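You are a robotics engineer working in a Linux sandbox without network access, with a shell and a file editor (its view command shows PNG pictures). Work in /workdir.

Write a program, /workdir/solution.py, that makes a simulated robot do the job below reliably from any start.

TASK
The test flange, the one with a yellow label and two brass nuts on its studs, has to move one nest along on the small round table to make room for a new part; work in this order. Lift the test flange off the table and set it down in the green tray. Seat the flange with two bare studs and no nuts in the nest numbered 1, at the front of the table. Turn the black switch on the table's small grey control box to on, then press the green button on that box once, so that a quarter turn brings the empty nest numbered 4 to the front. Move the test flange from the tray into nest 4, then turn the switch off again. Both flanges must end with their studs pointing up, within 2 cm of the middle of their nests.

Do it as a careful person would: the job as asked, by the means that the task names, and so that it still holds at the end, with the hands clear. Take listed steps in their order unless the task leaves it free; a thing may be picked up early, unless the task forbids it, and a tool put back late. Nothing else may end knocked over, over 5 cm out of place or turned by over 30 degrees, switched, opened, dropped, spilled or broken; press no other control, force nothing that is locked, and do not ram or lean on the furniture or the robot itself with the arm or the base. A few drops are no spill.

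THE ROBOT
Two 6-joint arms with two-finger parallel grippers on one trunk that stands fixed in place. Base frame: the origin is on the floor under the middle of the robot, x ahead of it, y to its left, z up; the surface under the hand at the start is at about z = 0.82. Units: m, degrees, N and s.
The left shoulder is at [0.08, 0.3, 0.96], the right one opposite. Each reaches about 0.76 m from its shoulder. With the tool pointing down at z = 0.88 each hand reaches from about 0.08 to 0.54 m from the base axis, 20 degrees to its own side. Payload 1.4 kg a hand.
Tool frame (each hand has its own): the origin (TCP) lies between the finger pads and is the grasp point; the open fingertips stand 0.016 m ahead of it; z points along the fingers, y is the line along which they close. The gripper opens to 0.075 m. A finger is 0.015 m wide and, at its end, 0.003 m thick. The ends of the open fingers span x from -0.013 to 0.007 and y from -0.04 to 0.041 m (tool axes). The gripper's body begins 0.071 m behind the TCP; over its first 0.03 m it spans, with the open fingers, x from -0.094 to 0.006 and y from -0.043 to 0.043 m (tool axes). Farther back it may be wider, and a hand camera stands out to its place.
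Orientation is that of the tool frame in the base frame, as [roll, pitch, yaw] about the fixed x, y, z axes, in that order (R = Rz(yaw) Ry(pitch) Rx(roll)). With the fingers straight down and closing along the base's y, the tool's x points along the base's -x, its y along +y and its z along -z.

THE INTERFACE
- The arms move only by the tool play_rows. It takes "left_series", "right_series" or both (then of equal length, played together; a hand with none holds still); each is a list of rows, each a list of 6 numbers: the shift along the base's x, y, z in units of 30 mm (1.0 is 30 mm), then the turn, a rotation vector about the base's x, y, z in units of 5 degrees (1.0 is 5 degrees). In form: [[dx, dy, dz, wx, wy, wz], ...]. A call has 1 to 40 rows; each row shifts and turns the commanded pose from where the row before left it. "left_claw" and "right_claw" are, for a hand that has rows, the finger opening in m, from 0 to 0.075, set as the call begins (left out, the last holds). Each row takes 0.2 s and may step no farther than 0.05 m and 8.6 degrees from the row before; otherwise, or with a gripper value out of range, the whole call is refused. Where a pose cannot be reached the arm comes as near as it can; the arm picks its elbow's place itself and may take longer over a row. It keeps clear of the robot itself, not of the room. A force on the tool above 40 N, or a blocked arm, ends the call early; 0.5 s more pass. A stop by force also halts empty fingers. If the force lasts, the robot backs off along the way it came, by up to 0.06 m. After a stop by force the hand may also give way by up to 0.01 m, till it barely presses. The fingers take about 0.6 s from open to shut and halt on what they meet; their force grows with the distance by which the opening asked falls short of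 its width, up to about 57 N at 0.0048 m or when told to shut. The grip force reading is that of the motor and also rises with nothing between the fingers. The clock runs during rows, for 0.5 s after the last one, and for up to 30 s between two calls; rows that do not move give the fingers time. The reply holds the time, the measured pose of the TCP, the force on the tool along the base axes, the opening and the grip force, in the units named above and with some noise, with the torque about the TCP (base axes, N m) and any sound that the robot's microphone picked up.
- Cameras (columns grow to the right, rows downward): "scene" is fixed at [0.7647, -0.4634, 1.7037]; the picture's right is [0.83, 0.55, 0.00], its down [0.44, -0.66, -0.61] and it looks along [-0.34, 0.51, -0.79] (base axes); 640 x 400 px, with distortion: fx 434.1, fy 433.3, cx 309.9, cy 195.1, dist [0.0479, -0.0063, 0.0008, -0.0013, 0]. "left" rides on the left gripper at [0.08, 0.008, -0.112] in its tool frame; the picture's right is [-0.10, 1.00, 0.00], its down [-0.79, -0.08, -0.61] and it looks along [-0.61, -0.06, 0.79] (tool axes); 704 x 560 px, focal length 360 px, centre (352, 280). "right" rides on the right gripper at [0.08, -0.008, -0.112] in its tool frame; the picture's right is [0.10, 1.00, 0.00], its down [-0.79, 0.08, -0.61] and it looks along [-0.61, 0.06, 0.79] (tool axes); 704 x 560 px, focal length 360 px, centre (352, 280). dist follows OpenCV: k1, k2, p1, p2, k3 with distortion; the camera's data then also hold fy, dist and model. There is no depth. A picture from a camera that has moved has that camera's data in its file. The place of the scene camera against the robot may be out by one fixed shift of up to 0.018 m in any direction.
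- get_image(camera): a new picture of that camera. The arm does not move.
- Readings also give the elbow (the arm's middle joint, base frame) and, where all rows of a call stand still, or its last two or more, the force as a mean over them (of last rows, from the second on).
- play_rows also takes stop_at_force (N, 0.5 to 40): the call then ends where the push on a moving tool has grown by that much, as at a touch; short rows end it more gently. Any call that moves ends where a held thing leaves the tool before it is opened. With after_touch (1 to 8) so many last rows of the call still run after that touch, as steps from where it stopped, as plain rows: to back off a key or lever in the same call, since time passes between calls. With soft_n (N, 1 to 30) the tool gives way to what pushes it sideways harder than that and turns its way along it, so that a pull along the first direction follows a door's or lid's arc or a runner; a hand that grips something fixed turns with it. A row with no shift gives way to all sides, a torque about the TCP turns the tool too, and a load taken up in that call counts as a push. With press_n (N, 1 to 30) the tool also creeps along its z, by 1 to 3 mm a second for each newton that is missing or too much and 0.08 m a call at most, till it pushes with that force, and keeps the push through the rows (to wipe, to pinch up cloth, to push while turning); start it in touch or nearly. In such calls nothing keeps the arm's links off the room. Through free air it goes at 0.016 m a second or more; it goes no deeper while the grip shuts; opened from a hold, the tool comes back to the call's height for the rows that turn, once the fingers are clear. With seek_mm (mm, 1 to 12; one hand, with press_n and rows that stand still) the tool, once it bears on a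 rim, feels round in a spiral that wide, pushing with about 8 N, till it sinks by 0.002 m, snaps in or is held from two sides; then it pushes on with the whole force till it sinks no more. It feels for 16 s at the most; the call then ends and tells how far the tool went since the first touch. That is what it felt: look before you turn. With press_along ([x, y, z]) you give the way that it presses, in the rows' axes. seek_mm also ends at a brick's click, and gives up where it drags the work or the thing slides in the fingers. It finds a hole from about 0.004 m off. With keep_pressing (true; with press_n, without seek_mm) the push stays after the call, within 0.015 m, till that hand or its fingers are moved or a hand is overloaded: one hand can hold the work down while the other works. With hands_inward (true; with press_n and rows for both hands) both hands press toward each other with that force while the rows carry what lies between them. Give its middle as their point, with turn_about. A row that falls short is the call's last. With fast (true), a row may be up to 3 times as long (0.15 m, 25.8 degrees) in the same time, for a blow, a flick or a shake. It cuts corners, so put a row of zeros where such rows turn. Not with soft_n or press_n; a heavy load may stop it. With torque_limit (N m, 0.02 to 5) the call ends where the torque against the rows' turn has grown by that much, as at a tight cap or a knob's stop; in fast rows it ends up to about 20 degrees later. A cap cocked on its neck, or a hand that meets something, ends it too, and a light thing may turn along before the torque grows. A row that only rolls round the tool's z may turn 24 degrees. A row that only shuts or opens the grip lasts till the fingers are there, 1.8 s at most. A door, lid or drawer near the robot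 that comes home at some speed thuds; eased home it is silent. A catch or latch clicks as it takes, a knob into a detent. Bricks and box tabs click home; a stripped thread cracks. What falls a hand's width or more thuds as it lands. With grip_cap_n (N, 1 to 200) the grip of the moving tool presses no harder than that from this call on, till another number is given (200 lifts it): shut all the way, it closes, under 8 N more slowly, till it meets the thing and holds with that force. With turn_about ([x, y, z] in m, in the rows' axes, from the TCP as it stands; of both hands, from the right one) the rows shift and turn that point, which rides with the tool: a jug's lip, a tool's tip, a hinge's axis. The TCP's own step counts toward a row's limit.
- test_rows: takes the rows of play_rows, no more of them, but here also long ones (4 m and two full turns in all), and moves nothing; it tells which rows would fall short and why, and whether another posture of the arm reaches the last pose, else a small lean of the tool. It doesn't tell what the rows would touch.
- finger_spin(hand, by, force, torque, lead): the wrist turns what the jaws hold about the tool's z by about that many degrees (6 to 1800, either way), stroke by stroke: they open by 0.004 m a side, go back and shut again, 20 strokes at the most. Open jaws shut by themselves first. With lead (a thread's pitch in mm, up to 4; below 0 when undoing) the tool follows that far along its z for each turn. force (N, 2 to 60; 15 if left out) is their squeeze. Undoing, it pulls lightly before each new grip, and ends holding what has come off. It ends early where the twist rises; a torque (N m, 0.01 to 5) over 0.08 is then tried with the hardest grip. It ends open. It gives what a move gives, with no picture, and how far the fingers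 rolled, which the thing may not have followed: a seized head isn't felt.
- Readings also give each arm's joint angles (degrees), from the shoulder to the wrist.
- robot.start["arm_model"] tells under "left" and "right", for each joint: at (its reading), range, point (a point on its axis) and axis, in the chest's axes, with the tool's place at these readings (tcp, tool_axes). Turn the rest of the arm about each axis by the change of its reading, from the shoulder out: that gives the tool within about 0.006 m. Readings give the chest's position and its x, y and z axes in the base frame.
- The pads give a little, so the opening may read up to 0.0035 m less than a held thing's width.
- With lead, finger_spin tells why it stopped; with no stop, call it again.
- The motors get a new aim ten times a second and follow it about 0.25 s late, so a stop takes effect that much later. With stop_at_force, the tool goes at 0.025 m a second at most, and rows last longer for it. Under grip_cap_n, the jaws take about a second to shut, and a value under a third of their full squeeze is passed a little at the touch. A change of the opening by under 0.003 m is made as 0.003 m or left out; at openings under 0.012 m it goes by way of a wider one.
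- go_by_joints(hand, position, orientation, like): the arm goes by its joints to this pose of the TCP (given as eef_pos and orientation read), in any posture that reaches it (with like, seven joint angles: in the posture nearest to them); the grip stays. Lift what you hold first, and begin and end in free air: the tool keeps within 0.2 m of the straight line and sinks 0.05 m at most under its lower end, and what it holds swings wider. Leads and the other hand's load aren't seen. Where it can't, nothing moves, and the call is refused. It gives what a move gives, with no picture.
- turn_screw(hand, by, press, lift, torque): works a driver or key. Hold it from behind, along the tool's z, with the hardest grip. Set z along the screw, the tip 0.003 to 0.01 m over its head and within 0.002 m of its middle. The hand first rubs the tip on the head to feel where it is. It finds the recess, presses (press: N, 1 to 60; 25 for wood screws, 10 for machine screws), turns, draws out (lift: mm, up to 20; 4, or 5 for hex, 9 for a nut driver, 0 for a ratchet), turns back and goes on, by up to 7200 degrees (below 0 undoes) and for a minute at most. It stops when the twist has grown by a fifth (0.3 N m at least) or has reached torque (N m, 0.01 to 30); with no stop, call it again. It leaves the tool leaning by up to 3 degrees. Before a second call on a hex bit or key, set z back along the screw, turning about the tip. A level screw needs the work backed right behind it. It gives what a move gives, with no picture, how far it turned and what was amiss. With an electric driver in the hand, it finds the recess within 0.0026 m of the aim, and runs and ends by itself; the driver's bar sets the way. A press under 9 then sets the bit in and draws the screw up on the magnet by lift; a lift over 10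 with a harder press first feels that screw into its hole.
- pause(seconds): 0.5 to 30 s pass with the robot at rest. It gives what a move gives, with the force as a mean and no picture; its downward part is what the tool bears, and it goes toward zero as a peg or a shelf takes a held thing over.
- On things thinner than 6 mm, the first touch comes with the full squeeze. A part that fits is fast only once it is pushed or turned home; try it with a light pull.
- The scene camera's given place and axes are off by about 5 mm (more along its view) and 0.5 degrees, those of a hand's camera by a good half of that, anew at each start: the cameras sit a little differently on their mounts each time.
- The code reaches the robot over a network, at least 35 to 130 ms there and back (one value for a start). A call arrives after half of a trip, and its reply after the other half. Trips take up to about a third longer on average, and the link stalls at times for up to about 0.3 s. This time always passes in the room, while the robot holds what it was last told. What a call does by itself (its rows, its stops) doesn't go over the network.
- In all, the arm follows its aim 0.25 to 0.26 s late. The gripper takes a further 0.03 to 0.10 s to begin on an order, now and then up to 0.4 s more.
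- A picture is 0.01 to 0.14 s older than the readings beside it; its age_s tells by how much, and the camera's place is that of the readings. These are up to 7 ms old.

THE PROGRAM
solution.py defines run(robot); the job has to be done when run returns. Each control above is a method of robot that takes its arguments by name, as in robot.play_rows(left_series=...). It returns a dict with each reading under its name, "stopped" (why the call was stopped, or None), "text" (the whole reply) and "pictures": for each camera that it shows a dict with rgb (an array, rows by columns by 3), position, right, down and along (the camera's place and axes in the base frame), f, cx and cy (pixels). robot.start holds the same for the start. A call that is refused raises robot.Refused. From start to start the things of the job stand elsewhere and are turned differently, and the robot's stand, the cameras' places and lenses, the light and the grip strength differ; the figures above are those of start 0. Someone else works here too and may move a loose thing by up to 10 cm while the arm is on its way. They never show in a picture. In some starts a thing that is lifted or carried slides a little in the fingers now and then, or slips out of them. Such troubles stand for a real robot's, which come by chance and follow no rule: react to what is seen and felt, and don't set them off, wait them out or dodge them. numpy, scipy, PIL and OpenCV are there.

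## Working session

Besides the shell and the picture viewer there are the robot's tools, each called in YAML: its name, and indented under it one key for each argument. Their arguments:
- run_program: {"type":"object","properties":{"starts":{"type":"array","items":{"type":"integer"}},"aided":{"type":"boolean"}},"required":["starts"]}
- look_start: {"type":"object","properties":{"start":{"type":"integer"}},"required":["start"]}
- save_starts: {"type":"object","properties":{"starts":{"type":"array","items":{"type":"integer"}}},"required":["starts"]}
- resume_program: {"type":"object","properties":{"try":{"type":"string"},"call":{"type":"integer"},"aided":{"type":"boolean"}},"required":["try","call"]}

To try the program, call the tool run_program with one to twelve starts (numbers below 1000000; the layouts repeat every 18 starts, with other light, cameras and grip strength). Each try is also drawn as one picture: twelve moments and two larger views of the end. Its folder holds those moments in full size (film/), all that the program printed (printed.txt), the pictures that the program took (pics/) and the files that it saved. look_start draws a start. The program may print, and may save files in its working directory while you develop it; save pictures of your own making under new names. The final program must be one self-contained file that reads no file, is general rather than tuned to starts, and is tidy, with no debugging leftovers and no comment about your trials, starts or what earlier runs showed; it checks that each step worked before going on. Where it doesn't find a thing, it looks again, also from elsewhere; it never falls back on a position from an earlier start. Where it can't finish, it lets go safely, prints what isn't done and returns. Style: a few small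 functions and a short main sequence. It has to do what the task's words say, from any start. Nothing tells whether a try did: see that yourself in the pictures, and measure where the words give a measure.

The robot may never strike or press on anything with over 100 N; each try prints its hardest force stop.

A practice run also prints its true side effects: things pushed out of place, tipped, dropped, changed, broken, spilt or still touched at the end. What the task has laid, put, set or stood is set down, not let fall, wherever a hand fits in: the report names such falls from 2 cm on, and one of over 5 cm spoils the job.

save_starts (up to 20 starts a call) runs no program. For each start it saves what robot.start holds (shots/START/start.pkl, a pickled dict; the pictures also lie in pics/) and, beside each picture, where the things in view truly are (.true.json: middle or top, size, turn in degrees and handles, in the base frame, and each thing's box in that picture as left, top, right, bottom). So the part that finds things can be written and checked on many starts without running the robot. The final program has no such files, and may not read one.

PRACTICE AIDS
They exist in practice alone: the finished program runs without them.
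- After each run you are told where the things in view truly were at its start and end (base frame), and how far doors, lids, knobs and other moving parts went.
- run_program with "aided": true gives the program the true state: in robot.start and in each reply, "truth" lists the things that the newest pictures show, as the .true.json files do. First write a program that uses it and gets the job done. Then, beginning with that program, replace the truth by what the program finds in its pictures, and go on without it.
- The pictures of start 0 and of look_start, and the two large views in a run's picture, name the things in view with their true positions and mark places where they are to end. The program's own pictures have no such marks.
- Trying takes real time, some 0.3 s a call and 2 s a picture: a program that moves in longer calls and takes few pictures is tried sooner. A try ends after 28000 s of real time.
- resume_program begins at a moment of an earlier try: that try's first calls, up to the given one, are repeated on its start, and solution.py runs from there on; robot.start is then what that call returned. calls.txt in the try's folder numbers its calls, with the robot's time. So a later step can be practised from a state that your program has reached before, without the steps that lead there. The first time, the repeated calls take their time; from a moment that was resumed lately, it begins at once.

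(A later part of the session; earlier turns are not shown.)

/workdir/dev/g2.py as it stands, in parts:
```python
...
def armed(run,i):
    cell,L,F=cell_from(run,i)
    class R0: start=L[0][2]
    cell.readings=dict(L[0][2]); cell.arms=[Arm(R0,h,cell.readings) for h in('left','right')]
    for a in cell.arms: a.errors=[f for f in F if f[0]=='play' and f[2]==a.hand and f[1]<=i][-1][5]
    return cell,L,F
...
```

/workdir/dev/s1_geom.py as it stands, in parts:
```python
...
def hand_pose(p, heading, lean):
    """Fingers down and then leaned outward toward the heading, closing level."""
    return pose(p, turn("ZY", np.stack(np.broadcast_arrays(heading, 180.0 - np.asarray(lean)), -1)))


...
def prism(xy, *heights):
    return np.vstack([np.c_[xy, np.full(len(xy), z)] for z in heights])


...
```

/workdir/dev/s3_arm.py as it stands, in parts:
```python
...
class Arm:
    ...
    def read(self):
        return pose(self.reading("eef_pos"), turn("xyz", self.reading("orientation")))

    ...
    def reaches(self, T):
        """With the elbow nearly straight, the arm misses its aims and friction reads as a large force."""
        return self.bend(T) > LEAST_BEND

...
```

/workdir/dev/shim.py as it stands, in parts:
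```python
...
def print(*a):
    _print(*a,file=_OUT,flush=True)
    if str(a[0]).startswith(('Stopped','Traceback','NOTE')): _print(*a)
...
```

run_program:
  starts: [55,57,70,71,72,73]
  aided: true

```text
start 55: the program ran to its end; ended at 835 s after 389 calls; force stops 0; side effects: none; picture: runs/015_start55/film.png
truly, at the start (base frame, m): studded test flange middle [0.688, 0.03, 0.905], turned -90.0 degrees; green tray top [0.456, 0.172, 0.823], turned 40.0 degrees; bare studded flange middle [0.465, -0.113, 0.837], turned -90.0 degrees; round table nest one top [0.687, 0.025, 0.888], turned -90.0 degrees; round table power switch middle [0.631, -0.198, 0.872], turned to 0.0 degrees (shut 0.0, open 90.0); round table index button middle [0.631, -0.259, 0.865], slid to -0.0 (shut 0.0, open 0.004); round table nest four top [0.815, 0.153, 0.888], turned 180.0 degrees; green tray middle [0.456, 0.172, 0.84], turned 40.0 degrees; stud middle [0.688, -0.38, 0.831], turned 175.0 degrees; stud middle [0.699, -0.389, 0.841], turned 88.0 degrees; stud middle [0.711, -0.375, 0.84], turned -87.0 degrees; steel cup middle [0.71, -0.38, 0.845], turned -90.0 degrees; brass nut middle [0.688, 0.076, 0.898], turned -90.0 degrees; stud middle [0.755, -0.466, 0.827], turned 120.0 degrees; brass nut middle [0.688, -0.016, 0.898], turned -90.0 degrees; stud middle [0.741, -0.528, 0.827], turned -25.0 degrees
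truly, at the end (base frame, m): studded test flange middle [0.686, 0.023, 0.905], turned -93.0 degrees; green tray top [0.451, 0.149, 0.823], turned 52.0 degrees; bare studded flange middle [0.814, -0.101, 0.905], turned 3.0 degrees; round table nest one top [0.814, -0.103, 0.888], turned 0.0 degrees; round table power switch middle [0.631, -0.198, 0.872], turned to -0.0 degrees (shut 0.0, open 90.0); round table index button middle [0.631, -0.259, 0.865], slid to -0.0 (shut 0.0, open 0.004); round table nest four top [0.687, 0.026, 0.888], turned -90.0 degrees; green tray middle [0.451, 0.149, 0.84], turned 52.0 degrees; stud middle [0.688, -0.38, 0.831], turned 175.0 degrees; stud middle [0.699, -0.389, 0.841], turned 88.0 degrees; stud middle [0.711, -0.375, 0.84], turned -87.0 degrees; steel cup middle [0.71, -0.38, 0.845], turned -90.0 degrees
truly, parts that move: round table power switch turns from 0 (shut) to 90 (open) degrees: 0 at the start, 0 to 90 on the way, -0 at the end; round table index button slides from 0 (shut) to 4 (open) mm: -0 at the start, -0 to 4 on the way, -0 at the end; scale power button slides from 0 (shut) to 4 (open) mm: -0 at the start, -0 to -0 on the way, -0 at the end; small round table turns from 0 (shut) to 360 (open) degrees: -0 at the start, -0 to 89.7 on the way, 89.7 at the end; scale tare button slides from 0 (shut) to 4 (open) mm: -0 at the start, -0 to -0 on the way, -0 at the end
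NOTE dropped #22 off=23
NOTE put_right #40 test [545.8  63.2 847.9] yaw -122.3 tilt 138.5
NOTE   -> #77 [473.8 175.8 823.4] yaw -175.3 tilt 0.5
NOTE dropped #89 off=174
NOTE dropped #130 off=7
NOTE put_right #137 bare [536.8  21.3 849.1] yaw -97.6 tilt 137.6
NOTE   -> #164 [ 461.5 -113.1  818.8] yaw -177.9 tilt 0.7
NOTE dropped #176 off=5
NOTE #191 t=470 move<lift<pick_up stopped in row 10 (right hand): the held thing left the tool; the comm
NOTE #209 t=511 move<lift<pick_up stopped in row 8 (right hand): the held thing left the tool; the comma
NOTE #226 t=547 move<lift<pick_up stopped in row 10 (right hand): the held thing left the tool; the comm
NOTE dropped #322 off=3
NOTE dropped #341 off=43

start 57: the program ran to its end; ended at 1178 s after 417 calls; force stops 0; side effects: none; picture: runs/015_start57/film.png
truly, at the start (base frame, m): studded test flange middle [0.663, -0.012, 0.905], turned -90.0 degrees; green tray top [0.452, 0.187, 0.823], turned 137.0 degrees; bare studded flange middle [0.44, -0.068, 0.837], turned -90.0 degrees; round table nest one top [0.637, 0.025, 0.888], turned -90.0 degrees; round table power switch middle [0.581, -0.198, 0.872], turned to 0.0 degrees (shut 0.0, open 90.0); round table index button middle [0.581, -0.259, 0.865], slid to -0.0 (shut 0.0, open 0.004); round table nest four top [0.765, 0.153, 0.888], turned 180.0 degrees; green tray middle [0.452, 0.187, 0.84], turned 137.0 degrees; stud middle [0.661, -0.375, 0.84], turned -87.0 degrees; stud middle [0.649, -0.389, 0.841], turned 88.0 degrees; steel cup middle [0.66, -0.38, 0.845], turned -90.0 degrees; stud middle [0.705, -0.466, 0.827], turned 120.0 degrees; brass nut middle [0.663, -0.058, 0.898], turned -90.0 degrees; brass nut middle [0.663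, 0.034, 0.898], turned -90.0 degrees; stud middle [0.691, -0.528, 0.827], turned -25.0 degrees; scale power button middle [0.786, -0.372, 0.861], slid to -0.0 (shut 0.0, open 0.004)
truly, at the end (base frame, m): studded test flange middle [0.635, 0.027, 0.905], turned -92.0 degrees; green tray top [0.411, 0.169, 0.823], turned 125.0 degrees; bare studded flange middle [0.766, -0.104, 0.905], turned 1.0 degrees; round table nest one top [0.764, -0.103, 0.888], turned 0.0 degrees; round table power switch middle [0.581, -0.198, 0.872], turned to 0.0 degrees (shut 0.0, open 90.0); round table index button middle [0.581, -0.259, 0.865], slid to -0.0 (shut 0.0, open 0.004); round table nest four top [0.637, 0.026, 0.888], turned -90.0 degrees; green tray middle [0.411, 0.169, 0.84], turned 125.0 degrees; stud middle [0.649, -0.389, 0.841], turned 88.0 degrees; stud middle [0.661, -0.375, 0.84], turned -87.0 degrees; steel cup middle [0.66, -0.38, 0.845], turned -90.0 degrees; brass nut middle [0.636, 0.073, 0.898], turned -92.0 degrees; stud middle [0.705, -0.466, 0.827], turned 120.0 degrees; stud middle [0.691, -0.528, 0.827], turned -25.0 degrees; brass nut middle [0.633, -0.019, 0.898], turned -92.0 degrees
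truly, parts that move: round table power switch turns from 0 (shut) to 90 (open) degrees: 0 at the start, 0 to 90 on the way, 0 at the end; round table index button slides from 0 (shut) to 4 (open) mm: -0 at the start, -0 to 4 on the way, -0 at the end; scale power button slides from 0 (shut) to 4 (open) mm: -0 at the start, -0 to -0 on the way, -0 at the end; small round table turns from 0 (shut) to 360 (open) degrees: -0 at the start, -0 to 89.7 on the way, 89.7 at the end; scale tare button slides from 0 (shut) to 4 (open) mm: -0 at the start, -0 to -0 on the way, -0 at the end
NOTE dropped #24 off=4
NOTE put_right #59 test [539.2  51.4 853.2] yaw -81.2 tilt 111.4
NOTE   -> #129 [449.3 174.4 821.8] yaw 23.7 tilt 0.4
NOTE dropped #141 off=154
NOTE dropped #182 off=145
NOTE dropped #202 off=4
NOTE put_right #209 bare [431.4 -62.3 847.5] yaw 131.5 tilt 137.0
NOTE   -> #234 [407.1 -69.3 821.1] yaw 109.9 tilt 1.0
NOTE #318 t=972 move<lift<pick_up stopped in row 9 (left hand): the held thing left the tool; the comman
NOTE dropped #338 off=15
NOTE dropped #358 off=12

start 70: the program ran to its end; ended at 666 s after 315 calls; force stops 1, the hardest at 40 N; side effects: none; picture: runs/015_start70/film.png
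truly, at the start (base frame, m): studded test flange middle [0.59, 0.023, 0.905], turned -90.0 degrees; green tray top [0.334, 0.158, 0.823], turned 19.0 degrees; bare studded flange middle [0.421, -0.11, 0.837], turned -90.0 degrees; round table nest one top [0.587, 0.025, 0.888], turned -90.0 degrees; round table power switch middle [0.531, -0.198, 0.872], turned to 0.0 degrees (shut 0.0, open 90.0); round table index button middle [0.531, -0.259, 0.865], slid to -0.0 (shut 0.0, open 0.004); round table nest four top [0.715, 0.153, 0.888], turned 180.0 degrees; green tray middle [0.334, 0.158, 0.84], turned 19.0 degrees; stud middle [0.588, -0.38, 0.831], turned 175.0 degrees; stud middle [0.611, -0.375, 0.84], turned -87.0 degrees; stud middle [0.603, -0.38, 0.831], turned -5.0 degrees; stud middle [0.599, -0.389, 0.841], turned 88.0 degrees; steel cup middle [0.61, -0.38, 0.845], turned -90.0 degrees; stud middle [0.617, -0.38, 0.831], turned 175.0 degrees; brass nut middle [0.59, 0.069, 0.898], turned -90.0 degrees; stud middle [0.655, -0.466, 0.827], turned 120.0 degrees
truly, at the end (base frame, m): studded test flange middle [0.589, 0.024, 0.905], turned -91.0 degrees; green tray top [0.321, 0.162, 0.823], turned 21.0 degrees; bare studded flange middle [0.716, -0.104, 0.905], turned 5.0 degrees; round table nest one top [0.714, -0.103, 0.888], turned 0.0 degrees; round table power switch middle [0.531, -0.198, 0.872], turned to 0.8 degrees (shut 0.0, open 90.0); round table index button middle [0.531, -0.259, 0.865], slid to -0.0 (shut 0.0, open 0.004); round table nest four top [0.587, 0.026, 0.888], turned -90.0 degrees; green tray middle [0.321, 0.162, 0.84], turned 21.0 degrees; stud middle [0.588, -0.38, 0.831], turned 175.0 degrees; stud middle [0.599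, -0.389, 0.841], turned 88.0 degrees; stud middle [0.611, -0.375, 0.84], turned -87.0 degrees; stud middle [0.603, -0.38, 0.831], turned -5.0 degrees; steel cup middle [0.61, -0.38, 0.845], turned -90.0 degrees; stud middle [0.617, -0.38, 0.831], turned 175.0 degrees; brass nut middle [0.59, 0.07, 0.898], turned -91.0 degrees; stud middle [0.655, -0.466, 0.827], turned 120.0 degrees
truly, parts that move: round table power switch turns from 0 (shut) to 90 (open) degrees: 0 at the start, 0 to 89.1 on the way, 0.8 at the end; round table index button slides from 0 (shut) to 4 (open) mm: -0 at the start, -0 to 4 on the way, -0 at the end; small round table turns from 0 (shut) to 360 (open) degrees: -0 at the start, -0 to 89.7 on the way, 89.7 at the end; scale power button slides from 0 (shut) to 4 (open) mm: -0 at the start, -0 to -0 on the way, -0 at the end
NOTE dropped #21 off=32
NOTE dropped #40 off=43
NOTE #55 t=114 move<lift<pick_up stopped in row 7 (left hand): the held thing left the tool; the comman
NOTE dropped #93 off=12
NOTE put_right #100 bare [433.9 -71.6 850.3] yaw 158.2 tilt 139.8
NOTE   -> #121 [352.8 -72.8 821.3] yaw 121.1 tilt 0.6
NOTE dropped #133 off=-37
NOTE dropped #201 off=82
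NOTE dropped #217 off=10
NOTE put_right #224 test [502.2  63.9 848.5] yaw 82.1 tilt 137.9
NOTE   -> #240 [504.   72.7 848.7] yaw 70.1 tilt 138.3
NOTE put_right #240 test [504.   72.7 848.7] yaw 70.1 tilt 138.3
NOTE   -> #256 [501.9  72.1 849.7] yaw 74.9 tilt 137.7
NOTE put_right #256 test [501.9  72.1 849.7] yaw 74.9 tilt 137.7
NOTE #266 t=582 fingers<put_right<put_right stopped in row 1 (left hand): the force on the tool passed its limit a
NOTE   -> #271 [508.8  64.5 820.2] yaw 43.9 tilt 0.7

start 71: the program ran to its end; ended at 702 s after 202 calls; force stops 0; side effects: studded flange tipped; studded flange was dropped, not set down; studded flange was dropped, not set down; studded test flange was let fall 6 cm into its place; bare studded flange was let fall 7 cm into its place; picture: runs/015_start71/film.png
truly, at the start (base frame, m): studded test flange middle [0.716, -0.012, 0.905], turned -90.0 degrees; green tray top [0.491, 0.188, 0.823], turned 65.0 degrees; bare studded flange middle [0.487, -0.074, 0.837], turned -90.0 degrees; round table nest one top [0.687, 0.025, 0.888], turned -90.0 degrees; round table power switch middle [0.631, -0.198, 0.872], turned to 0.0 degrees (shut 0.0, open 90.0); round table index button middle [0.631, -0.259, 0.865], slid to -0.0 (shut 0.0, open 0.004); round table nest four top [0.815, 0.153, 0.888], turned 180.0 degrees; green tray middle [0.491, 0.188, 0.84], turned 65.0 degrees; stud middle [0.699, -0.389, 0.841], turned 88.0 degrees; steel cup middle [0.71, -0.38, 0.845], turned -90.0 degrees; stud middle [0.755, -0.466, 0.827], turned 120.0 degrees; brass nut middle [0.716, -0.058, 0.898], turned -90.0 degrees; stud middle [0.741, -0.528, 0.827], turned -25.0 degrees; brass nut middle [0.716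, 0.034, 0.898], turned -90.0 degrees; scale power button middle [0.836, -0.372, 0.861], slid to -0.0 (shut 0.0, open 0.004); stud middle [0.79, -0.518, 0.827], turned -170.0 degrees
truly, at the end (base frame, m): studded test flange middle [0.476, 0.185, 0.841], turned 101.0 degrees; green tray top [0.473, 0.204, 0.823], turned 55.0 degrees; bare studded flange middle [0.601, -0.003, 0.858], turned -86.0 degrees; round table nest one top [0.687, 0.025, 0.888], turned -90.0 degrees; round table power switch middle [0.631, -0.198, 0.872], turned to 0.0 degrees (shut 0.0, open 90.0); round table index button middle [0.631, -0.259, 0.865], slid to -0.0 (shut 0.0, open 0.004); round table nest four top [0.815, 0.153, 0.888], turned -180.0 degrees; brass nut middle [0.467, 0.23, 0.834], turned 101.0 degrees; green tray middle [0.473, 0.204, 0.84], turned 55.0 degrees; brass nut middle [0.485, 0.14, 0.834], turned 101.0 degrees; stud middle [0.699, -0.389, 0.841], turned 88.0 degrees; steel cup middle [0.71, -0.38, 0.845], turned -90.0 degrees
truly, parts that move: round table power switch turns from 0 (shut) to 90 (open) degrees: 0 at the start, 0 to 0 on the way, 0 at the end; round table index button slides from 0 (shut) to 4 (open) mm: -0 at the start, -0 to -0 on the way, -0 at the end; scale power button slides from 0 (shut) to 4 (open) mm: -0 at the start, -0 to -0 on the way, -0 at the end; small round table turns from 0 (shut) to 360 (open) degrees: -0 at the start, -0 to -0 on the way, 0 at the end
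NOTE dropped #22 off=18
NOTE put_right #40 test [552.2  67.7 848.1] yaw -122.5 tilt 138.8
NOTE   -> #70 [484.1 178.2 822.2] yaw 130.0 tilt 1.1
NOTE dropped #82 off=173
NOTE dropped #123 off=24
NOTE put_right #164 bare [610.2  -3.9 855.6] yaw -89.2 tilt 111.9
Stopped: the bare flange lies where no hand can take it. Not done: bare flange into nest 1, switch on, quarter turn, test flange into nest 4, switch off, last check of both flanges.

start 72: the program ran to its end; ended at 319 s after 159 calls; force stops 0; side effects: none; picture: runs/015_start72/film.png
truly, at the start (base frame, m): studded test flange middle [0.583, -0.026, 0.905], turned -90.0 degrees; green tray top [0.403, 0.234, 0.823], turned -134.0 degrees; bare studded flange middle [0.391, -0.163, 0.837], turned -90.0 degrees; round table nest one top [0.587, -0.025, 0.888], turned -90.0 degrees; round table power switch middle [0.531, -0.248, 0.872], turned to 0.0 degrees (shut 0.0, open 90.0); round table index button middle [0.531, -0.309, 0.865], slid to -0.0 (shut 0.0, open 0.004); round table nest four top [0.715, 0.103, 0.888], turned -180.0 degrees; green tray middle [0.403, 0.234, 0.84], turned -134.0 degrees; stud middle [0.588, -0.43, 0.831], turned 175.0 degrees; stud middle [0.611, -0.425, 0.84], turned -87.0 degrees; stud middle [0.603, -0.43, 0.831], turned -5.0 degrees; stud middle [0.599, -0.439, 0.841], turned 88.0 degrees; steel cup middle [0.61, -0.43, 0.845], turned -90.0 degrees; stud middle [0.617, -0.43, 0.831], turned 175.0 degrees; stud middle [0.632, -0.43, 0.831], turned -5.0 degrees; brass nut middle [0.583, -0.072, 0.898], turned -90.0 degrees
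truly, at the end (base frame, m): studded test flange middle [0.418, 0.278, 0.841], turned -38.0 degrees; green tray top [0.388, 0.254, 0.823], turned -141.0 degrees; bare studded flange middle [0.381, -0.12, 0.837], turned 32.0 degrees; round table nest one top [0.587, -0.025, 0.888], turned -90.0 degrees; round table power switch middle [0.531, -0.248, 0.872], turned to 0.0 degrees (shut 0.0, open 90.0); round table index button middle [0.531, -0.309, 0.865], slid to -0.0 (shut 0.0, open 0.004); round table nest four top [0.715, 0.103, 0.888], turned 180.0 degrees; brass nut middle [0.382, 0.307, 0.834], turned -38.0 degrees; green tray middle [0.388, 0.254, 0.84], turned -141.0 degrees; brass nut middle [0.454, 0.25, 0.834], turned -38.0 degrees; steel flange middle [0.715, -0.15, 0.891], turned 0.0 degrees; small round table middle [0.715, -0.025, 0.882], turned to -0.0 degrees (shut 0.0, open 360.0); stud middle [0.588, -0.43, 0.831], turned 175.0 degrees; stud middle [0.611, -0.425, 0.84], turned -87.0 degrees; stud middle [0.603, -0.43, 0.831], turned -5.0 degrees; steel cup middle [0.61, -0.43, 0.845], turned -90.0 degrees
truly, parts that move: round table power switch turns from 0 (shut) to 90 (open) degrees: 0 at the start, 0 to 0 on the way, 0 at the end; round table index button slides from 0 (shut) to 4 (open) mm: -0 at the start, -0 to -0 on the way, -0 at the end; small round table turns from 0 (shut) to 360 (open) degrees: 0 at the start, 0 to 0 on the way, -0 at the end
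NOTE dropped #24 off=14
NOTE dropped #43 off=140
NOTE dropped #94 off=14
NOTE put_right #104 bare [482.7 -80.5 847.9] yaw -54.5 tilt 137.0
NOTE   -> #133 [ 377.7 -118.1  816.5] yaw 32.0 tilt 1.3
Stopped: the bare flange does not get to its place. Not done: bare flange into nest 1, switch on, quarter turn, test flange into nest 4, switch off, last check of both flanges.

start 73: the program ran to its end; ended at 1195 s after 519 calls; force stops 0; side effects: none; picture: runs/015_start73/film.png
truly, at the start (base frame, m): studded test flange middle [0.688, 0.03, 0.905], turned -90.0 degrees; green tray top [0.456, 0.172, 0.823], turned 40.0 degrees; bare studded flange middle [0.465, -0.113, 0.837], turned -90.0 degrees; round table nest one top [0.687, 0.025, 0.888], turned -90.0 degrees; round table power switch middle [0.631, -0.198, 0.872], turned to 0.0 degrees (shut 0.0, open 90.0); round table index button middle [0.631, -0.259, 0.865], slid to -0.0 (shut 0.0, open 0.004); round table nest four top [0.815, 0.153, 0.888], turned 180.0 degrees; green tray middle [0.456, 0.172, 0.84], turned 40.0 degrees; stud middle [0.688, -0.38, 0.831], turned 175.0 degrees; stud middle [0.703, -0.38, 0.831], turned -5.0 degrees; stud middle [0.699, -0.389, 0.841], turned 88.0 degrees; stud middle [0.711, -0.375, 0.84], turned -87.0 degrees; steel cup middle [0.71, -0.38, 0.845], turned -90.0 degrees; stud middle [0.717, -0.38, 0.831], turned 175.0 degrees; brass nut middle [0.688, 0.076, 0.898], turned -90.0 degrees; stud middle [0.755, -0.466, 0.827], turned 120.0 degrees
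truly, at the end (base frame, m): studded test flange middle [0.686, 0.024, 0.905], turned -93.0 degrees; green tray top [0.447, 0.179, 0.823], turned 42.0 degrees; bare studded flange middle [0.812, -0.101, 0.905], turned -178.0 degrees; round table nest one top [0.814, -0.103, 0.888], turned 0.0 degrees; round table power switch middle [0.631, -0.198, 0.872], turned to 0.0 degrees (shut 0.0, open 90.0); round table index button middle [0.631, -0.259, 0.865], slid to -0.0 (shut 0.0, open 0.004); round table nest four top [0.687, 0.026, 0.888], turned -90.0 degrees; green tray middle [0.447, 0.179, 0.84], turned 42.0 degrees; stud middle [0.688, -0.38, 0.831], turned 175.0 degrees; stud middle [0.699, -0.389, 0.841], turned 88.0 degrees; stud middle [0.711, -0.375, 0.84], turned -87.0 degrees; stud middle [0.703, -0.38, 0.831], turned -5.0 degrees; steel cup middle [0.71, -0.38, 0.845], turned -90.0 degrees; stud middle [0.717, -0.38, 0.831], turned 175.0 degrees
truly, parts that move: round table power switch turns from 0 (shut) to 90 (open) degrees: 0 at the start, 0 to 90 on the way, 0 at the end; round table index button slides from 0 (shut) to 4 (open) mm: -0 at the start, -0 to 4 on the way, -0 at the end; small round table turns from 0 (shut) to 360 (open) degrees: -0 at the start, -0 to 89.7 on the way, 89.7 at the end; scale power button slides from 0 (shut) to 4 (open) mm: -0 at the start, -0 to -0 on the way, -0 at the end
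NOTE #20 t=40 move<carry<set_in_tray stopped in row 4 (left hand): the held thing left the tool; the comman
NOTE dropped #24 off=21
NOTE put_right #31 test [537.1  76.  848.3] yaw 63.1 tilt 138.1
NOTE   -> #44 [545.5  77.4 850.4] yaw 51.7 tilt 137.3
NOTE put_right #44 test [545.5  77.4 850.4] yaw 51.7 tilt 137.3
NOTE   -> #58 [551.3  75.8 851.2] yaw 43.6 tilt 136.6
NOTE put_right #58 test [551.3  75.8 851.2] yaw 43.6 tilt 136.6
NOTE   -> #71 [553.5  72.3 850.2] yaw 53.1 tilt 137.9
NOTE put_right #71 test [553.5  72.3 850.2] yaw 53.1 tilt 137.9
NOTE   -> #83 [556.9  72.4 850.9] yaw 49.5 tilt 137.8
NOTE put_right #83 test [556.9  72.4 850.9] yaw 49.5 tilt 137.8
NOTE   -> #96 [562.1  72.2 850.6] yaw 46.8 tilt 137.1
NOTE put_right #96 test [562.1  72.2 850.6] yaw 46.8 tilt 137.1
NOTE   -> #111 [562.9  67.8 850.7] yaw 41.7 tilt 137.0
NOTE put_right #111 test [562.9  67.8 850.7] yaw 41.7 tilt 137.0
NOTE   -> #134 [448.3 164.6 824.9] yaw 78.3 tilt 0.5
NOTE #142 t=384 move<lift<pick_up stopped in row 7 (left hand): the held thing left the tool; the comman
NOTE dropped #163 off=194
NOTE dropped #204 off=30
NOTE put_right #211 bare [512.7 -85.  848.2] yaw 131.4 tilt 138.4
NOTE   -> #234 [476.5 -58.  819.6] yaw 125.8 tilt 0.9
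NOTE dropped #250 off=29
NOTE put_right #257 bare [546.4 -11.  847.6] yaw -98.3 tilt 137.8
NOTE   -> #276 [467.2 -78.5 820.4] yaw -6.4 tilt 0.8
NOTE dropped #339 off=11
NOTE put_right #357 test [584.  103.4 848.5] yaw -135.3 tilt 138.4
NOTE   -> #390 [452.7 183.3 821.8] yaw 159.9 tilt 1.1
NOTE dropped #402 off=43
NOTE #464 t=1092 move<lift<pick_up stopped in row 6 (left hand): the held thing left the tool; the comman
```

```bash
cd /workdir/runs; grep -v errors 015_start72/log.txt | sed -n '/NOTE put_right #104/,$p' | grep -v "span=42" | cut -c1-200 | tail -42
```

```text
#123 r t=291 move<travel<carry to=[ 360 -104  879] h=30 l=55 err=[0.1 0.8 0.5] [ 0.   0.3 -0.3] op=6.0   
  TRUE bare [ 385 -130  859] yaw 31.0 tilt 35
#124 r t=292 move<ease_down<turn_over to=[ 360 -104  859] h=30 l=55 err=[1.4 2.2 3.4] [ 0.3  0.  -0.3] op=6.0   
  TRUE bare [ 385 -130  854] yaw 32.0 tilt 35
#125 r t=293 move<ease_down<turn_over to=[ 360 -104  847] h=30 l=55 err=[1.7 2.  9.7] [-0.1 -0.2  0. ] op=6.0   
#126 r t=294 move<ease_down<turn_over to=[ 360 -104  857] h=30 l=55 err=[1.6 2.2 0.5] [-0.2 -0.3  0. ] op=6.0   
  TRUE bare [ 382 -123  848] yaw 32.0 tilt 20
#127 r t=295 fingers<put_right<put_right to=[ 360 -104  857] h=30 l=55 err=[ 1.7  2.5 -0.9] [ 0.  -0.2  0.1] op=39.9   
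  TRUE bare [ 381 -120  837] yaw 32.0 tilt 0
#129 go_by_joints recover<move<put_right None
#129 r t=298 move<put_right<put_right to=[ 304 -115  895] h=30 l=55 err=[ 2.1 -0.7 -0.8] [-0.9  0.4  0.3] op=39.9 EARLY  
REFUSED go_by_joints it found no way there; nothing moved
#131 r t=298 move<travel<views to=[ 304 -118  922] h=30 l=56 err=[0. 0. 0.] [0. 0. 0.] op=75.0 EARLY  ['right hand out of reach, approached as far as the arm can: row 2 (row 2: joint 4 at its end (1 i
#133 picture right views<find<find_again
NOTE   -> #133 [ 377.7 -118.1  816.5] yaw 32.0 tilt 1.3
REFUSED go_by_joints it found no way there; nothing moved
#135 r t=306 move<travel<pick_up to=[ 304 -117  926] h=30 l=56 err=[0. 0. 0.] [0. 0. 0.] op=39.9 EARLY  ['right hand out of reach, approached as far as the arm can: row 1 (row 1: joint 4 at its end (1
REFUSED go_by_joints it found no way there; nothing moved
#137 r t=308 move<travel<pick_up to=[ 305 -118  927] h=30 l=55 err=[0. 0. 0.] [0. 0. 0.] op=39.9 EARLY  ['right hand out of reach, approached as far as the arm can: row 1 (row 1: joint 4 at its end (1
REFUSED go_by_joints it found no way there; nothing moved
#139 r t=308 move<travel<pick_up to=[ 305 -118  931] h=30 l=55 err=[0. 0. 0.] [0. 0. 0.] op=39.9 EARLY  ['right hand out of reach, approached as far as the arm can: row 1 (row 1: joint 4 at its end (1
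REFUSED go_by_joints it found no way there; nothing moved
#141 r t=310 move<travel<pick_up to=[ 305 -119  935] h=30 l=55 err=[0. 0. 0.] [0. 0. 0.] op=39.9 EARLY  ['right hand out of reach, approached as far as the arm can: row 1 (row 1: joint 4 at its end (1
REFUSED go_by_joints it found no way there; nothing moved
#143 r t=310 move<travel<pick_up to=[ 305 -119  935] h=30 l=55 err=[0. 0. 0.] [0. 0. 0.] op=39.9 EARLY  ['right hand out of reach, approached as far as the arm can: row 1 (row 1: joint 4 at its end (1
REFUSED go_by_joints it found no way there; nothing moved
#145 r t=312 move<travel<pick_up to=[ 305 -120  940] h=30 l=55 err=[0. 0. 0.] [0. 0. 0.] op=39.9 EARLY  ['right hand out of reach, approached as far as the arm can: row 1 (row 1: joint 4 at its end (1
REFUSED go_by_joints it found no way there; nothing moved
#147 r t=313 move<travel<pick_up to=[ 305 -120  941] h=30 l=55 err=[0. 0. 0.] [0. 0. 0.] op=39.9 EARLY  ['right hand out of reach, approached as far as the arm can: row 1 (row 1: joint 4 at its end (1
REFUSED go_by_joints it found no way there; nothing moved
#149 r t=314 move<travel<pick_up to=[ 305 -121  943] h=30 l=55 err=[0. 0. 0.] [0. 0. 0.] op=39.9 EARLY  ['right hand out of reach, approached as far as the arm can: row 1 (row 1: joint 4 at its end (1
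REFUSED go_by_joints it found no way there; nothing moved
#151 r t=315 move<travel<pick_up to=[ 305 -122  947] h=30 l=54 err=[0. 0. 0.] [0. 0. 0.] op=39.9 EARLY  ['right hand out of reach, approached as far as the arm can: row 1 (row 1: joint 4 at its end (1
REFUSED go_by_joints it found no way there; nothing moved
#153 r t=316 move<travel<pick_up to=[ 305 -122  948] h=30 l=54 err=[0. 0. 0.] [0. 0. 0.] op=39.9 EARLY  ['right hand out of reach, approached as far as the arm can: row 1 (row 1: joint 4 at its end (1
REFUSED go_by_joints it found no way there; nothing moved
#155 r t=317 move<travel<pick_up to=[ 306 -123  952] h=30 l=54 err=[0. 0. 0.] [0. 0. 0.] op=39.9 EARLY  ['right hand out of reach, approached as far as the arm can: row 1 (row 1: joint 4 at its end (1
REFUSED go_by_joints it found no way there; nothing moved
#157 r t=318 move<travel<pick_up to=[ 305 -124  953] h=30 l=54 err=[0. 0. 0.] [0. 0. 0.] op=39.9 EARLY  ['right hand out of reach, approached as far as the arm can: row 1 (row 1: joint 4 at its end (1
Stopped: the bare flange does not get to its place. Not done: bare flange into nest 1, switch on, quarter turn, test flange into nest 4, switch off, last check of both flanges.
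REFUSED go_by_joints it found no way there; nothing moved
#159 r t=319 move<travel<park to=[ 307 -125  957] h=30 l=54 err=[0. 0. 0.] [0. 0. 0.] op=75.0 EARLY  ['right hand out of reach, approached as far as the arm can: row 1 (row 1: joint 4 at its end (1 is
```

```bash
cd /workdir/runs; grep -v errors 015_start73/log.txt | sed -n '/NOTE put_right #31 /,/NOTE   -> #134/p' | grep -v "span=42\|views\|park" | cut -c1-150 | sed 's/<put_right//g'
```

```text
NOTE put_right #31 test [537.1  76.  848.3] yaw 63.1 tilt 138.1
#35 l t=93 move<travel to=[491  60 874] h=-31 l=52 err=[ 0.8 -0.1  5.3] [-0.2 -0.2  0.5] op=62.0   
#36 l t=93 settle to=[491  60 874] h=-31 l=52 err=[0.9 0.4 2.2] [ 0.1 -0.4  0. ] op=62.0   
#37 l t=95 move to=[518  44 850] h=-31 l=52 err=[-2.5  2.7  0.6] [0.4 0.2 0.1] op=62.0   
#38 l t=96 settle to=[518  44 850] h=-31 l=52 err=[-0.2  1.1  1.2] [0.2 0.  0.1] op=62.0   
  TRUE stud [551  65 837] yaw -126.0 tilt 138
#39 l t=97 fingers<shut_on to=[518  44 850] h=-31 l=52 err=[ 0.5 -0.1  0.9] [-0.3 -0.1  0.3] op=40.3   
#40 l t=98 fingers to=[518  44 850] h=-31 l=52 err=[ 0.9 -0.2  1.3] [-0.3 -0.1  0.3] op=62.3   
#41 l t=101 move to=[491  60 934] h=-31 l=52 err=[-1.4  2.  -9.1] [0.1 0.6 0.2] op=62.3   
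NOTE   -> #44 [545.5  77.4 850.4] yaw 51.7 tilt 137.3
NOTE put_right #44 test [545.5  77.4 850.4] yaw 51.7 tilt 137.3
#48 l t=134 move<travel to=[495  61 874] h=-34 l=52 err=[1.7 0.7 4. ] [ 0.  -0.1  0.6] op=62.0   
#49 l t=135 settle to=[495  61 874] h=-34 l=52 err=[-0.2  0.7  0.4] [-0.1 -0.3  0.2] op=62.0   
#50 l t=136 move to=[521  44 849] h=-34 l=52 err=[-3.5  4.4 -0.3] [0.3 0.3 0.2] op=62.0   
#51 l t=137 settle to=[521  44 849] h=-34 l=52 err=[ 2.  -1.3  3.2] [-0.1 -0.3 -0.1] op=62.0   
#52 l t=138 settle to=[521  44 849] h=-34 l=52 err=[ 2.6 -1.6  1.9] [-0.2 -0.4 -0.1] op=62.0   
  TRUE stud [557  60 837] yaw -134.0 tilt 137
#53 l t=139 fingers<shut_on to=[521  44 849] h=-34 l=52 err=[ 1.7 -1.6  1.5] [-0.3 -0.2  0.1] op=40.2   
#54 l t=140 fingers to=[521  44 849] h=-34 l=52 err=[ 1.8 -1.5  1.5] [-0.3 -0.2  0.2] op=62.2   
#55 l t=143 move to=[495  61 934] h=-34 l=52 err=[-0.8  0.9 -7.7] [0.4 0.7 0.2] op=62.2   
NOTE   -> #58 [551.3  75.8 851.2] yaw 43.6 tilt 136.6
NOTE put_right #58 test [551.3  75.8 851.2] yaw 43.6 tilt 136.6
#62 l t=177 move<travel to=[558 124 882] h=-43 l=43 err=[-0.   0.2  5.9] [ 0.  -0.5  0.5] op=62.0   
#63 l t=178 settle to=[558 124 882] h=-43 l=43 err=[-1.3  0.7 -1.2] [ 0.3  0.2 -0.2] op=62.0   
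#64 l t=179 move to=[578 106 852] h=-43 l=43 err=[-0.5  2.5  5.7] [-0.2 -0.4 -0.2] op=62.0   
#65 l t=180 settle to=[578 106 852] h=-43 l=43 err=[-0.5 -0.2  0.7] [-0.2  0.2 -0. ] op=62.0   
  TRUE stud [561  61 836] yaw -131.0 tilt 139
#66 l t=182 fingers<shut_on to=[578 106 852] h=-43 l=43 err=[-0.7 -0.3  0.2] [0.  0.2 0. ] op=40.6   
#67 l t=183 fingers to=[578 106 852] h=-43 l=43 err=[-0.1 -0.6  0.7] [-0.1  0.  -0.1] op=62.5   
#68 l t=185 move to=[558 124 942] h=-43 l=43 err=[-1.7  0.6 -9.8] [0.5 1.2 0.3] op=62.5   
NOTE   -> #71 [553.5  72.3 850.2] yaw 53.1 tilt 137.9
NOTE put_right #71 test [553.5  72.3 850.2] yaw 53.1 tilt 137.9
#75 l t=217 move<travel to=[562 123 880] h=-45 l=43 err=[2.3 0.3 7.2] [ 0.1 -0.4  0.5] op=62.5   
#76 l t=218 settle to=[562 123 880] h=-45 l=43 err=[ 0.7  0.5 -0. ] [ 0.1 -0.1 -0.2] op=62.5   
#77 l t=219 move to=[581 103 851] h=-45 l=43 err=[-1.1  2.2  2.8] [ 0.   0.3 -0.5] op=62.5   
  TRUE stud [564  61 836] yaw -129.0 tilt 138
#78 l t=221 fingers<shut_on to=[581 103 851] h=-45 l=43 err=[-0.3  2.3  3. ] [-0.   0.1 -0.1] op=40.1   
#79 l t=222 fingers to=[581 103 851] h=-45 l=43 err=[-0.2  2.4  3. ] [-0.   0.1 -0.1] op=62.2   
#80 l t=224 move to=[562 123 940] h=-45 l=43 err=[ -0.7   2.3 -11.7] [0.5 1.2 0.4] op=62.2   
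NOTE   -> #83 [556.9  72.4 850.9] yaw 49.5 tilt 137.8
NOTE put_right #83 test [556.9  72.4 850.9] yaw 49.5 tilt 137.8
#87 l t=257 move<travel to=[505  58 874] h=-35 l=52 err=[3.7 2.3 5.7] [-0.1 -0.1  0.8] op=62.0   
#88 l t=258 settle to=[505  58 874] h=-35 l=52 err=[-0.9  0.   0.7] [ 0.  -0.3  0.2] op=62.0   
#89 l t=260 move to=[532  41 849] h=-35 l=52 err=[-1.5  3.1  1.9] [0.3 0.2 0.2] op=62.0   
#90 l t=260 settle to=[532  41 849] h=-35 l=52 err=[ 0.8  1.3 -1. ] [-0. -0.  0.] op=62.0   
  TRUE stud [568  58 836] yaw -133.0 tilt 139
#91 l t=262 fingers<shut_on to=[532  41 849] h=-35 l=52 err=[1.7 0.2 0. ] [-0.4 -0.1  0.3] op=40.4   
#92 l t=263 fingers to=[532  41 849] h=-35 l=52 err=[1.8 0.2 0.1] [-0.4 -0.1  0.2] op=62.4   
#93 l t=266 move to=[505  58 934] h=-35 l=52 err=[-0.9  1.7 -8.1] [0.3 0.7 0.4] op=62.4   
NOTE   -> #96 [562.1  72.2 850.6] yaw 46.8 tilt 137.1
NOTE put_right #96 test [562.1  72.2 850.6] yaw 46.8 tilt 137.1
#100 l t=294 move<travel to=[510  69 878] h=-45 l=53 err=[ 1.9 -1.7  6.3] [-0.2 -0.3  0.2] op=62.0   
#101 l t=295 settle to=[510  69 878] h=-45 l=53 err=[ 0.9 -0.3  2.1] [ 0.1 -0.3 -0.1] op=62.0   
#102 l t=296 move to=[532  45 853] h=-45 l=53 err=[-2.1  2.6  1.4] [ 0.3  0.5 -0.4] op=62.0   
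#103 l t=297 settle to=[532  45 853] h=-45 l=53 err=[ 3.5 -1.3  3.3] [-0.4 -0.5  0.2] op=62.0   
#104 l t=298 settle to=[532  45 853] h=-45 l=53 err=[ 3.4 -1.   3. ] [-0.4 -0.7  0.1] op=62.0   
#105 l t=299 settle to=[532  45 853] h=-45 l=53 err=[ 1.4 -0.2  0.1] [-0.2 -0.2  0.2] op=62.0   
  TRUE stud [571  55 836] yaw -136.0 tilt 138
#106 l t=300 fingers<shut_on to=[532  45 853] h=-45 l=53 err=[ 1.  -0.2 -0.2] [-0.3 -0.1  0.1] op=39.5   
#107 l t=302 fingers to=[532  45 853] h=-45 l=53 err=[ 0.9 -0.4 -0.3] [-0.3 -0.1  0.1] op=62.5   
  TRUE stud [569  56 836] yaw -137.0 tilt 138
#108 l t=304 move to=[510  69 938] h=-45 l=53 err=[-1.   0.3 -8.3] [0.6 0.8 0.2] op=62.5   
NOTE   -> #111 [562.9  67.8 850.7] yaw 41.7 tilt 137.0
NOTE put_right #111 test [562.9  67.8 850.7] yaw 41.7 tilt 137.0
#116 r t=336 move<travel to=[563   8 889] h=41 l=58 err=[ 4.6 -1.2  4.9] [-0.3 -1.2 -0.7] op=40.0   
#117 r t=337 settle to=[563   8 889] h=41 l=58 err=[-0.8 -0.4 -2. ] [-0.1  0.3 -0. ] op=40.0   
#118 r t=338 move to=[567  42 867] h=41 l=58 err=[ 3.2 -1.7  7.4] [ 0.3 -0.5 -0.3] op=40.0   
#119 r t=339 settle to=[567  42 867] h=41 l=58 err=[ 3.2 -1.2  7.1] [ 0.2 -0.7 -0.3] op=39.8   
#120 r t=340 settle to=[567  42 867] h=41 l=58 err=[ 3.4 -1.   6.5] [ 0.4 -0.8 -0.3] op=39.7   
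#121 r t=341 settle to=[567  42 867] h=41 l=58 err=[ 3.1 -0.9  6. ] [ 0.8 -1.   0. ] op=39.6   
  TRUE stud [569  58 836] yaw -136.0 tilt 138
#122 r t=342 fingers<shut_on to=[567  42 867] h=41 l=58 err=[-2.5  5.7 -4.5] [ 1.1 -0.2  1. ] op=5.9   
  TRUE stud [530  30 972] yaw -137.0 tilt 137
#123 r t=346 move<lift<turn_over to=[ 524   13 1020] h=41 l=58 err=[  3.4   4.  -17.5] [-0.7  1.3 -0.2] op=5.9   
  TRUE stud [ 466  161 1013] yaw -120.0 tilt 36
#124 r t=350 move<turn_over to=[ 431  166 1020] h=62 l=63 err=[ 2.3 -1.4  2.5] [ 0.5 -0.2  0.1] op=5.9   
  TRUE stud [467 161 871] yaw -119.0 tilt 36
#125 r t=352 move<travel<carry to=[431 166 876] h=62 l=63 err=[3.2 0.5 3.5] [ 0.5 -0.3  0. ] op=5.9   
  TRUE stud [468 163 859] yaw -120.0 tilt 35
#126 r t=353 move<ease_down<turn_over to=[431 166 856] h=62 l=63 err=[4.3 3.2 9.9] [ 1.3 -0.8 -0. ] op=5.9   
  TRUE stud [470 165 858] yaw -120.0 tilt 34
#127 r t=355 move<ease_down<turn_over to=[431 166 844] h=62 l=63 err=[ 5.9  4.3 19.1] [ 1.8 -2.2 -0.4] op=5.9   
#128 r t=356 move<ease_down<turn_over to=[431 166 864] h=62 l=63 err=[5.2 3.7 1.4] [ 1.4 -2.  -0.3] op=5.9   
  TRUE stud [462 167 852] yaw -120.0 tilt 20
#129 r t=357 fingers to=[431 166 864] h=62 l=63 err=[4.7 3.9 0.7] [ 1.3 -2.  -0.3] op=40.0   
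  TRUE stud [446 160 841] yaw -102.0 tilt 0
#130 r t=360 move to=[397 156 942] h=62 l=63 err=[  3.7  -2.4 -14.3] [-0.9  0.3  0.4] op=39.8   
NOTE   -> #134 [448.3 164.6 824.9] yaw 78.3 tilt 0.5
```

```bash
cd /workdir/dev; cat > g6.py <<'E'
exec(open('/workdir/dev/g2.py').read().split("def face2")[0])
cell,L,F=armed('015_start72',130); a=cell.arms[1]
print(L[128][2]['text'].split('\n')[-4:]); print(L[131][2]['right_joint angles'])
r=np.arange(.1,.8,.005)
for z in (.845,.9,.96,1.02,1.08):
    s=''
    for lean in (0,10,20,30,40,45,50,55,60,65,70):
        ok=a.reaches(hand_pose(prism(a.base[:2]+np.outer(r,[1,0]),z),0,lean+0*r)); s+=f" l{lean}:{r[ok].min()*100:.0f}-{r[ok].max()*100:.0f}" if ok.any() else f' l{lean}:-'
    print(z,s)
print(a.base)
E
python3 g6.py; cd ../runs;  grep -v errors 015_start70/log.txt | sed -n '/NOTE put_right #224 /,/NOTE   -> #271/p' | grep -v "span=42\|views\|park" | cut -c1-170 | sed 's/<put_right//g'; grep -v errors 015_start71/log.txt | sed -n '/NOTE dropped #123/,$p' | grep TRUE
```

```text
['right hand out of reach, approached as far as the arm can: row 4 (row 4: joint 4 at its end (1 is at the shoulder); short by 0.005 m and 0.0 degrees)', "right joints allow a turn about the tool's z of: [80.0, -160.0]", 'chest position: [-0.0001, 0.0002, 0.9599]', 'chest axes: [[1.0, 0.0, 0.0], [0.0, 1.0, 0.0], [0.0, 0.0, 1.0]]']
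NOTE put_right #224 test [502.2  63.9 848.5] yaw 82.1 tilt 137.9
#228 l t=456 move<travel to=[478 114 876] h=-10 l=52 err=[ 2.9 -1.1  6. ] [ 0.  -0.3 -0.3] op=61.9   
#229 l t=457 settle to=[478 114 876] h=-10 l=52 err=[-1.2  0.6  0.7] [ 0. -0. -0.] op=61.9   
  TRUE stud [497  76 859] yaw -108.0 tilt 59
#230 l t=458 move to=[509 108 851] h=-10 l=52 err=[-7.9 -0.3  0.9] [ 0.3  1.2 -0.2] op=61.9   
#231 l t=459 settle to=[509 108 851] h=-10 l=52 err=[-6.2 -1.5 -5.8] [ 0.2  1.3 -1.1] op=61.9   
  TRUE stud [497  74 859] yaw -104.0 tilt 58
#232 l t=460 settle to=[509 108 851] h=-10 l=52 err=[-5.3 -1.7 -8.7] [ 0.4  1.5 -1.1] op=62.1   
#233 l t=461 settle to=[509 108 851] h=-10 l=52 err=[-4.9 -1.4 -8.1] [ 0.6  1.6 -0.9] op=62.1   
#234 l t=462 settle to=[509 108 851] h=-10 l=52 err=[-4.8 -1.  -7.2] [ 0.7  1.8 -0.7] op=62.3   
  TRUE stud [498  78 859] yaw -103.0 tilt 57
#235 l t=468 fingers<shut_on to=[509 108 851] h=-10 l=52 err=[-5.8  1.  -7.6] [ 1.2  2.1 -0.4] op=46.4   
#236 l t=469 fingers to=[509 108 851] h=-10 l=52 err=[-5.1  7.3 -7.5] [2.2 2.1 0.8] op=62.3   
#237 l t=472 move to=[478 114 936] h=-10 l=52 err=[-0.4  2.1 -7.7] [0.3 0.7 0.2] op=62.5   
NOTE   -> #240 [504.   72.7 848.7] yaw 70.1 tilt 138.3
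NOTE put_right #240 test [504.   72.7 848.7] yaw 70.1 tilt 138.3
#244 l t=519 move<travel to=[479 119 877] h=-12 l=52 err=[ 2.8 -1.8  4.1] [-0.1 -0.3 -0.4] op=61.9   
#245 l t=520 settle to=[479 119 877] h=-12 l=52 err=[-0.9  1.  -1.4] [-0.1  0.1  0.2] op=61.9   
#246 l t=521 move to=[510 112 852] h=-12 l=52 err=[-6.7 -0.4 -1.4] [ 0.1  1.  -0.1] op=61.9   
#247 l t=522 settle to=[510 112 852] h=-12 l=52 err=[-5.3 -0.8 -5.4] [ 0.5  1.2 -1. ] op=61.9   
#248 l t=523 settle to=[510 112 852] h=-12 l=52 err=[-4.8 -0.5 -5.3] [ 0.5  1.2 -0.9] op=62.1   
#249 l t=524 settle to=[510 112 852] h=-12 l=52 err=[-5.  -0.5 -4.9] [ 0.4  1.7 -0.5] op=62.1   
#250 l t=525 settle to=[510 112 852] h=-12 l=52 err=[-4.5  0.  -4.6] [ 0.5  1.6 -0.4] op=62.1   
  TRUE stud [500  81 860] yaw -105.0 tilt 60
#251 l t=526 fingers<shut_on to=[510 112 852] h=-12 l=52 err=[-5.   1.1 -5. ] [ 0.9  1.5 -0.3] op=44.3   
  TRUE stud [499  83 860] yaw -116.0 tilt 61
#252 l t=528 fingers to=[510 112 852] h=-12 l=52 err=[-3.7  6.6 -4.9] [1.6 1.6 0.7] op=61.9   
  TRUE stud [498  79 859] yaw -103.0 tilt 58
#253 l t=530 move to=[479 119 937] h=-12 l=52 err=[ 0.4  3.4 -8.4] [0.6 0.7 0.1] op=62.3   
NOTE   -> #256 [501.9  72.1 849.7] yaw 74.9 tilt 137.7
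NOTE put_right #256 test [501.9  72.1 849.7] yaw 74.9 tilt 137.7
#260 l t=575 move<travel to=[487 124 869] h=-19 l=52 err=[ 0.4 -0.3  3.7] [-0.  -0.4 -0.2] op=61.9   
  TRUE stud [498  82 860] yaw -113.0 tilt 58
#261 l t=576 move to=[515 111 844] h=-19 l=52 err=[-8.1  1.9 -0.9] [ 0.1  1.2 -0.6] op=61.9   
#262 l t=578 settle to=[515 111 844] h=-19 l=52 err=[-7.8  0.6 -4.4] [ 0.7  1.7 -0.7] op=61.9   
#263 l t=578 settle to=[515 111 844] h=-19 l=52 err=[-7.2  1.3 -4.6] [ 0.7  1.8 -0.7] op=61.9   
#264 l t=579 settle to=[515 111 844] h=-19 l=52 err=[-7.2  0.6 -4.4] [ 0.8  1.8 -0.7] op=61.9   
  TRUE stud [497  85 859] yaw -123.0 tilt 55
#265 l t=581 fingers<shut_on to=[515 111 844] h=-19 l=52 err=[-8.2  0.2 -5.4] [ 0.9  2.1 -1.1] op=42.1   
NOTE #266 t=582 fingers stopped in row 1 (left hand): the force on the tool passed its limit a
  TRUE stud [519  67 837] yaw -137.0 tilt 0
#267 go_by_joints recover<fingers None
#267 l t=583 fingers to=[520 106 857] h=-20 l=52 err=[-3.5  0.7 -9.2] [ 0.4  1.  -0.1] op=62.3 EARLY  ['stops so far: 1, the hardest at 40 N']
#268 l t=585 move to=[491 119 942] h=-20 l=52 err=[-1.2 -0.9 -7.8] [ 0.2  0.7 -0.1] op=62.3   
NOTE   -> #271 [508.8  64.5 820.2] yaw 43.9 tilt 0.7Traceback (most recent call last):
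  File "/workdir/dev/g6.py", line 3, in <module>
    print(L[128][2]['text'].split('\n')[-4:]); print(L[131][2]['right_joint angles'])
                                                     ~~~~~~~~~^^^^^^^^^^^^^^^^^^^^^^
TypeError: string indices must be integers, not 'str'
```

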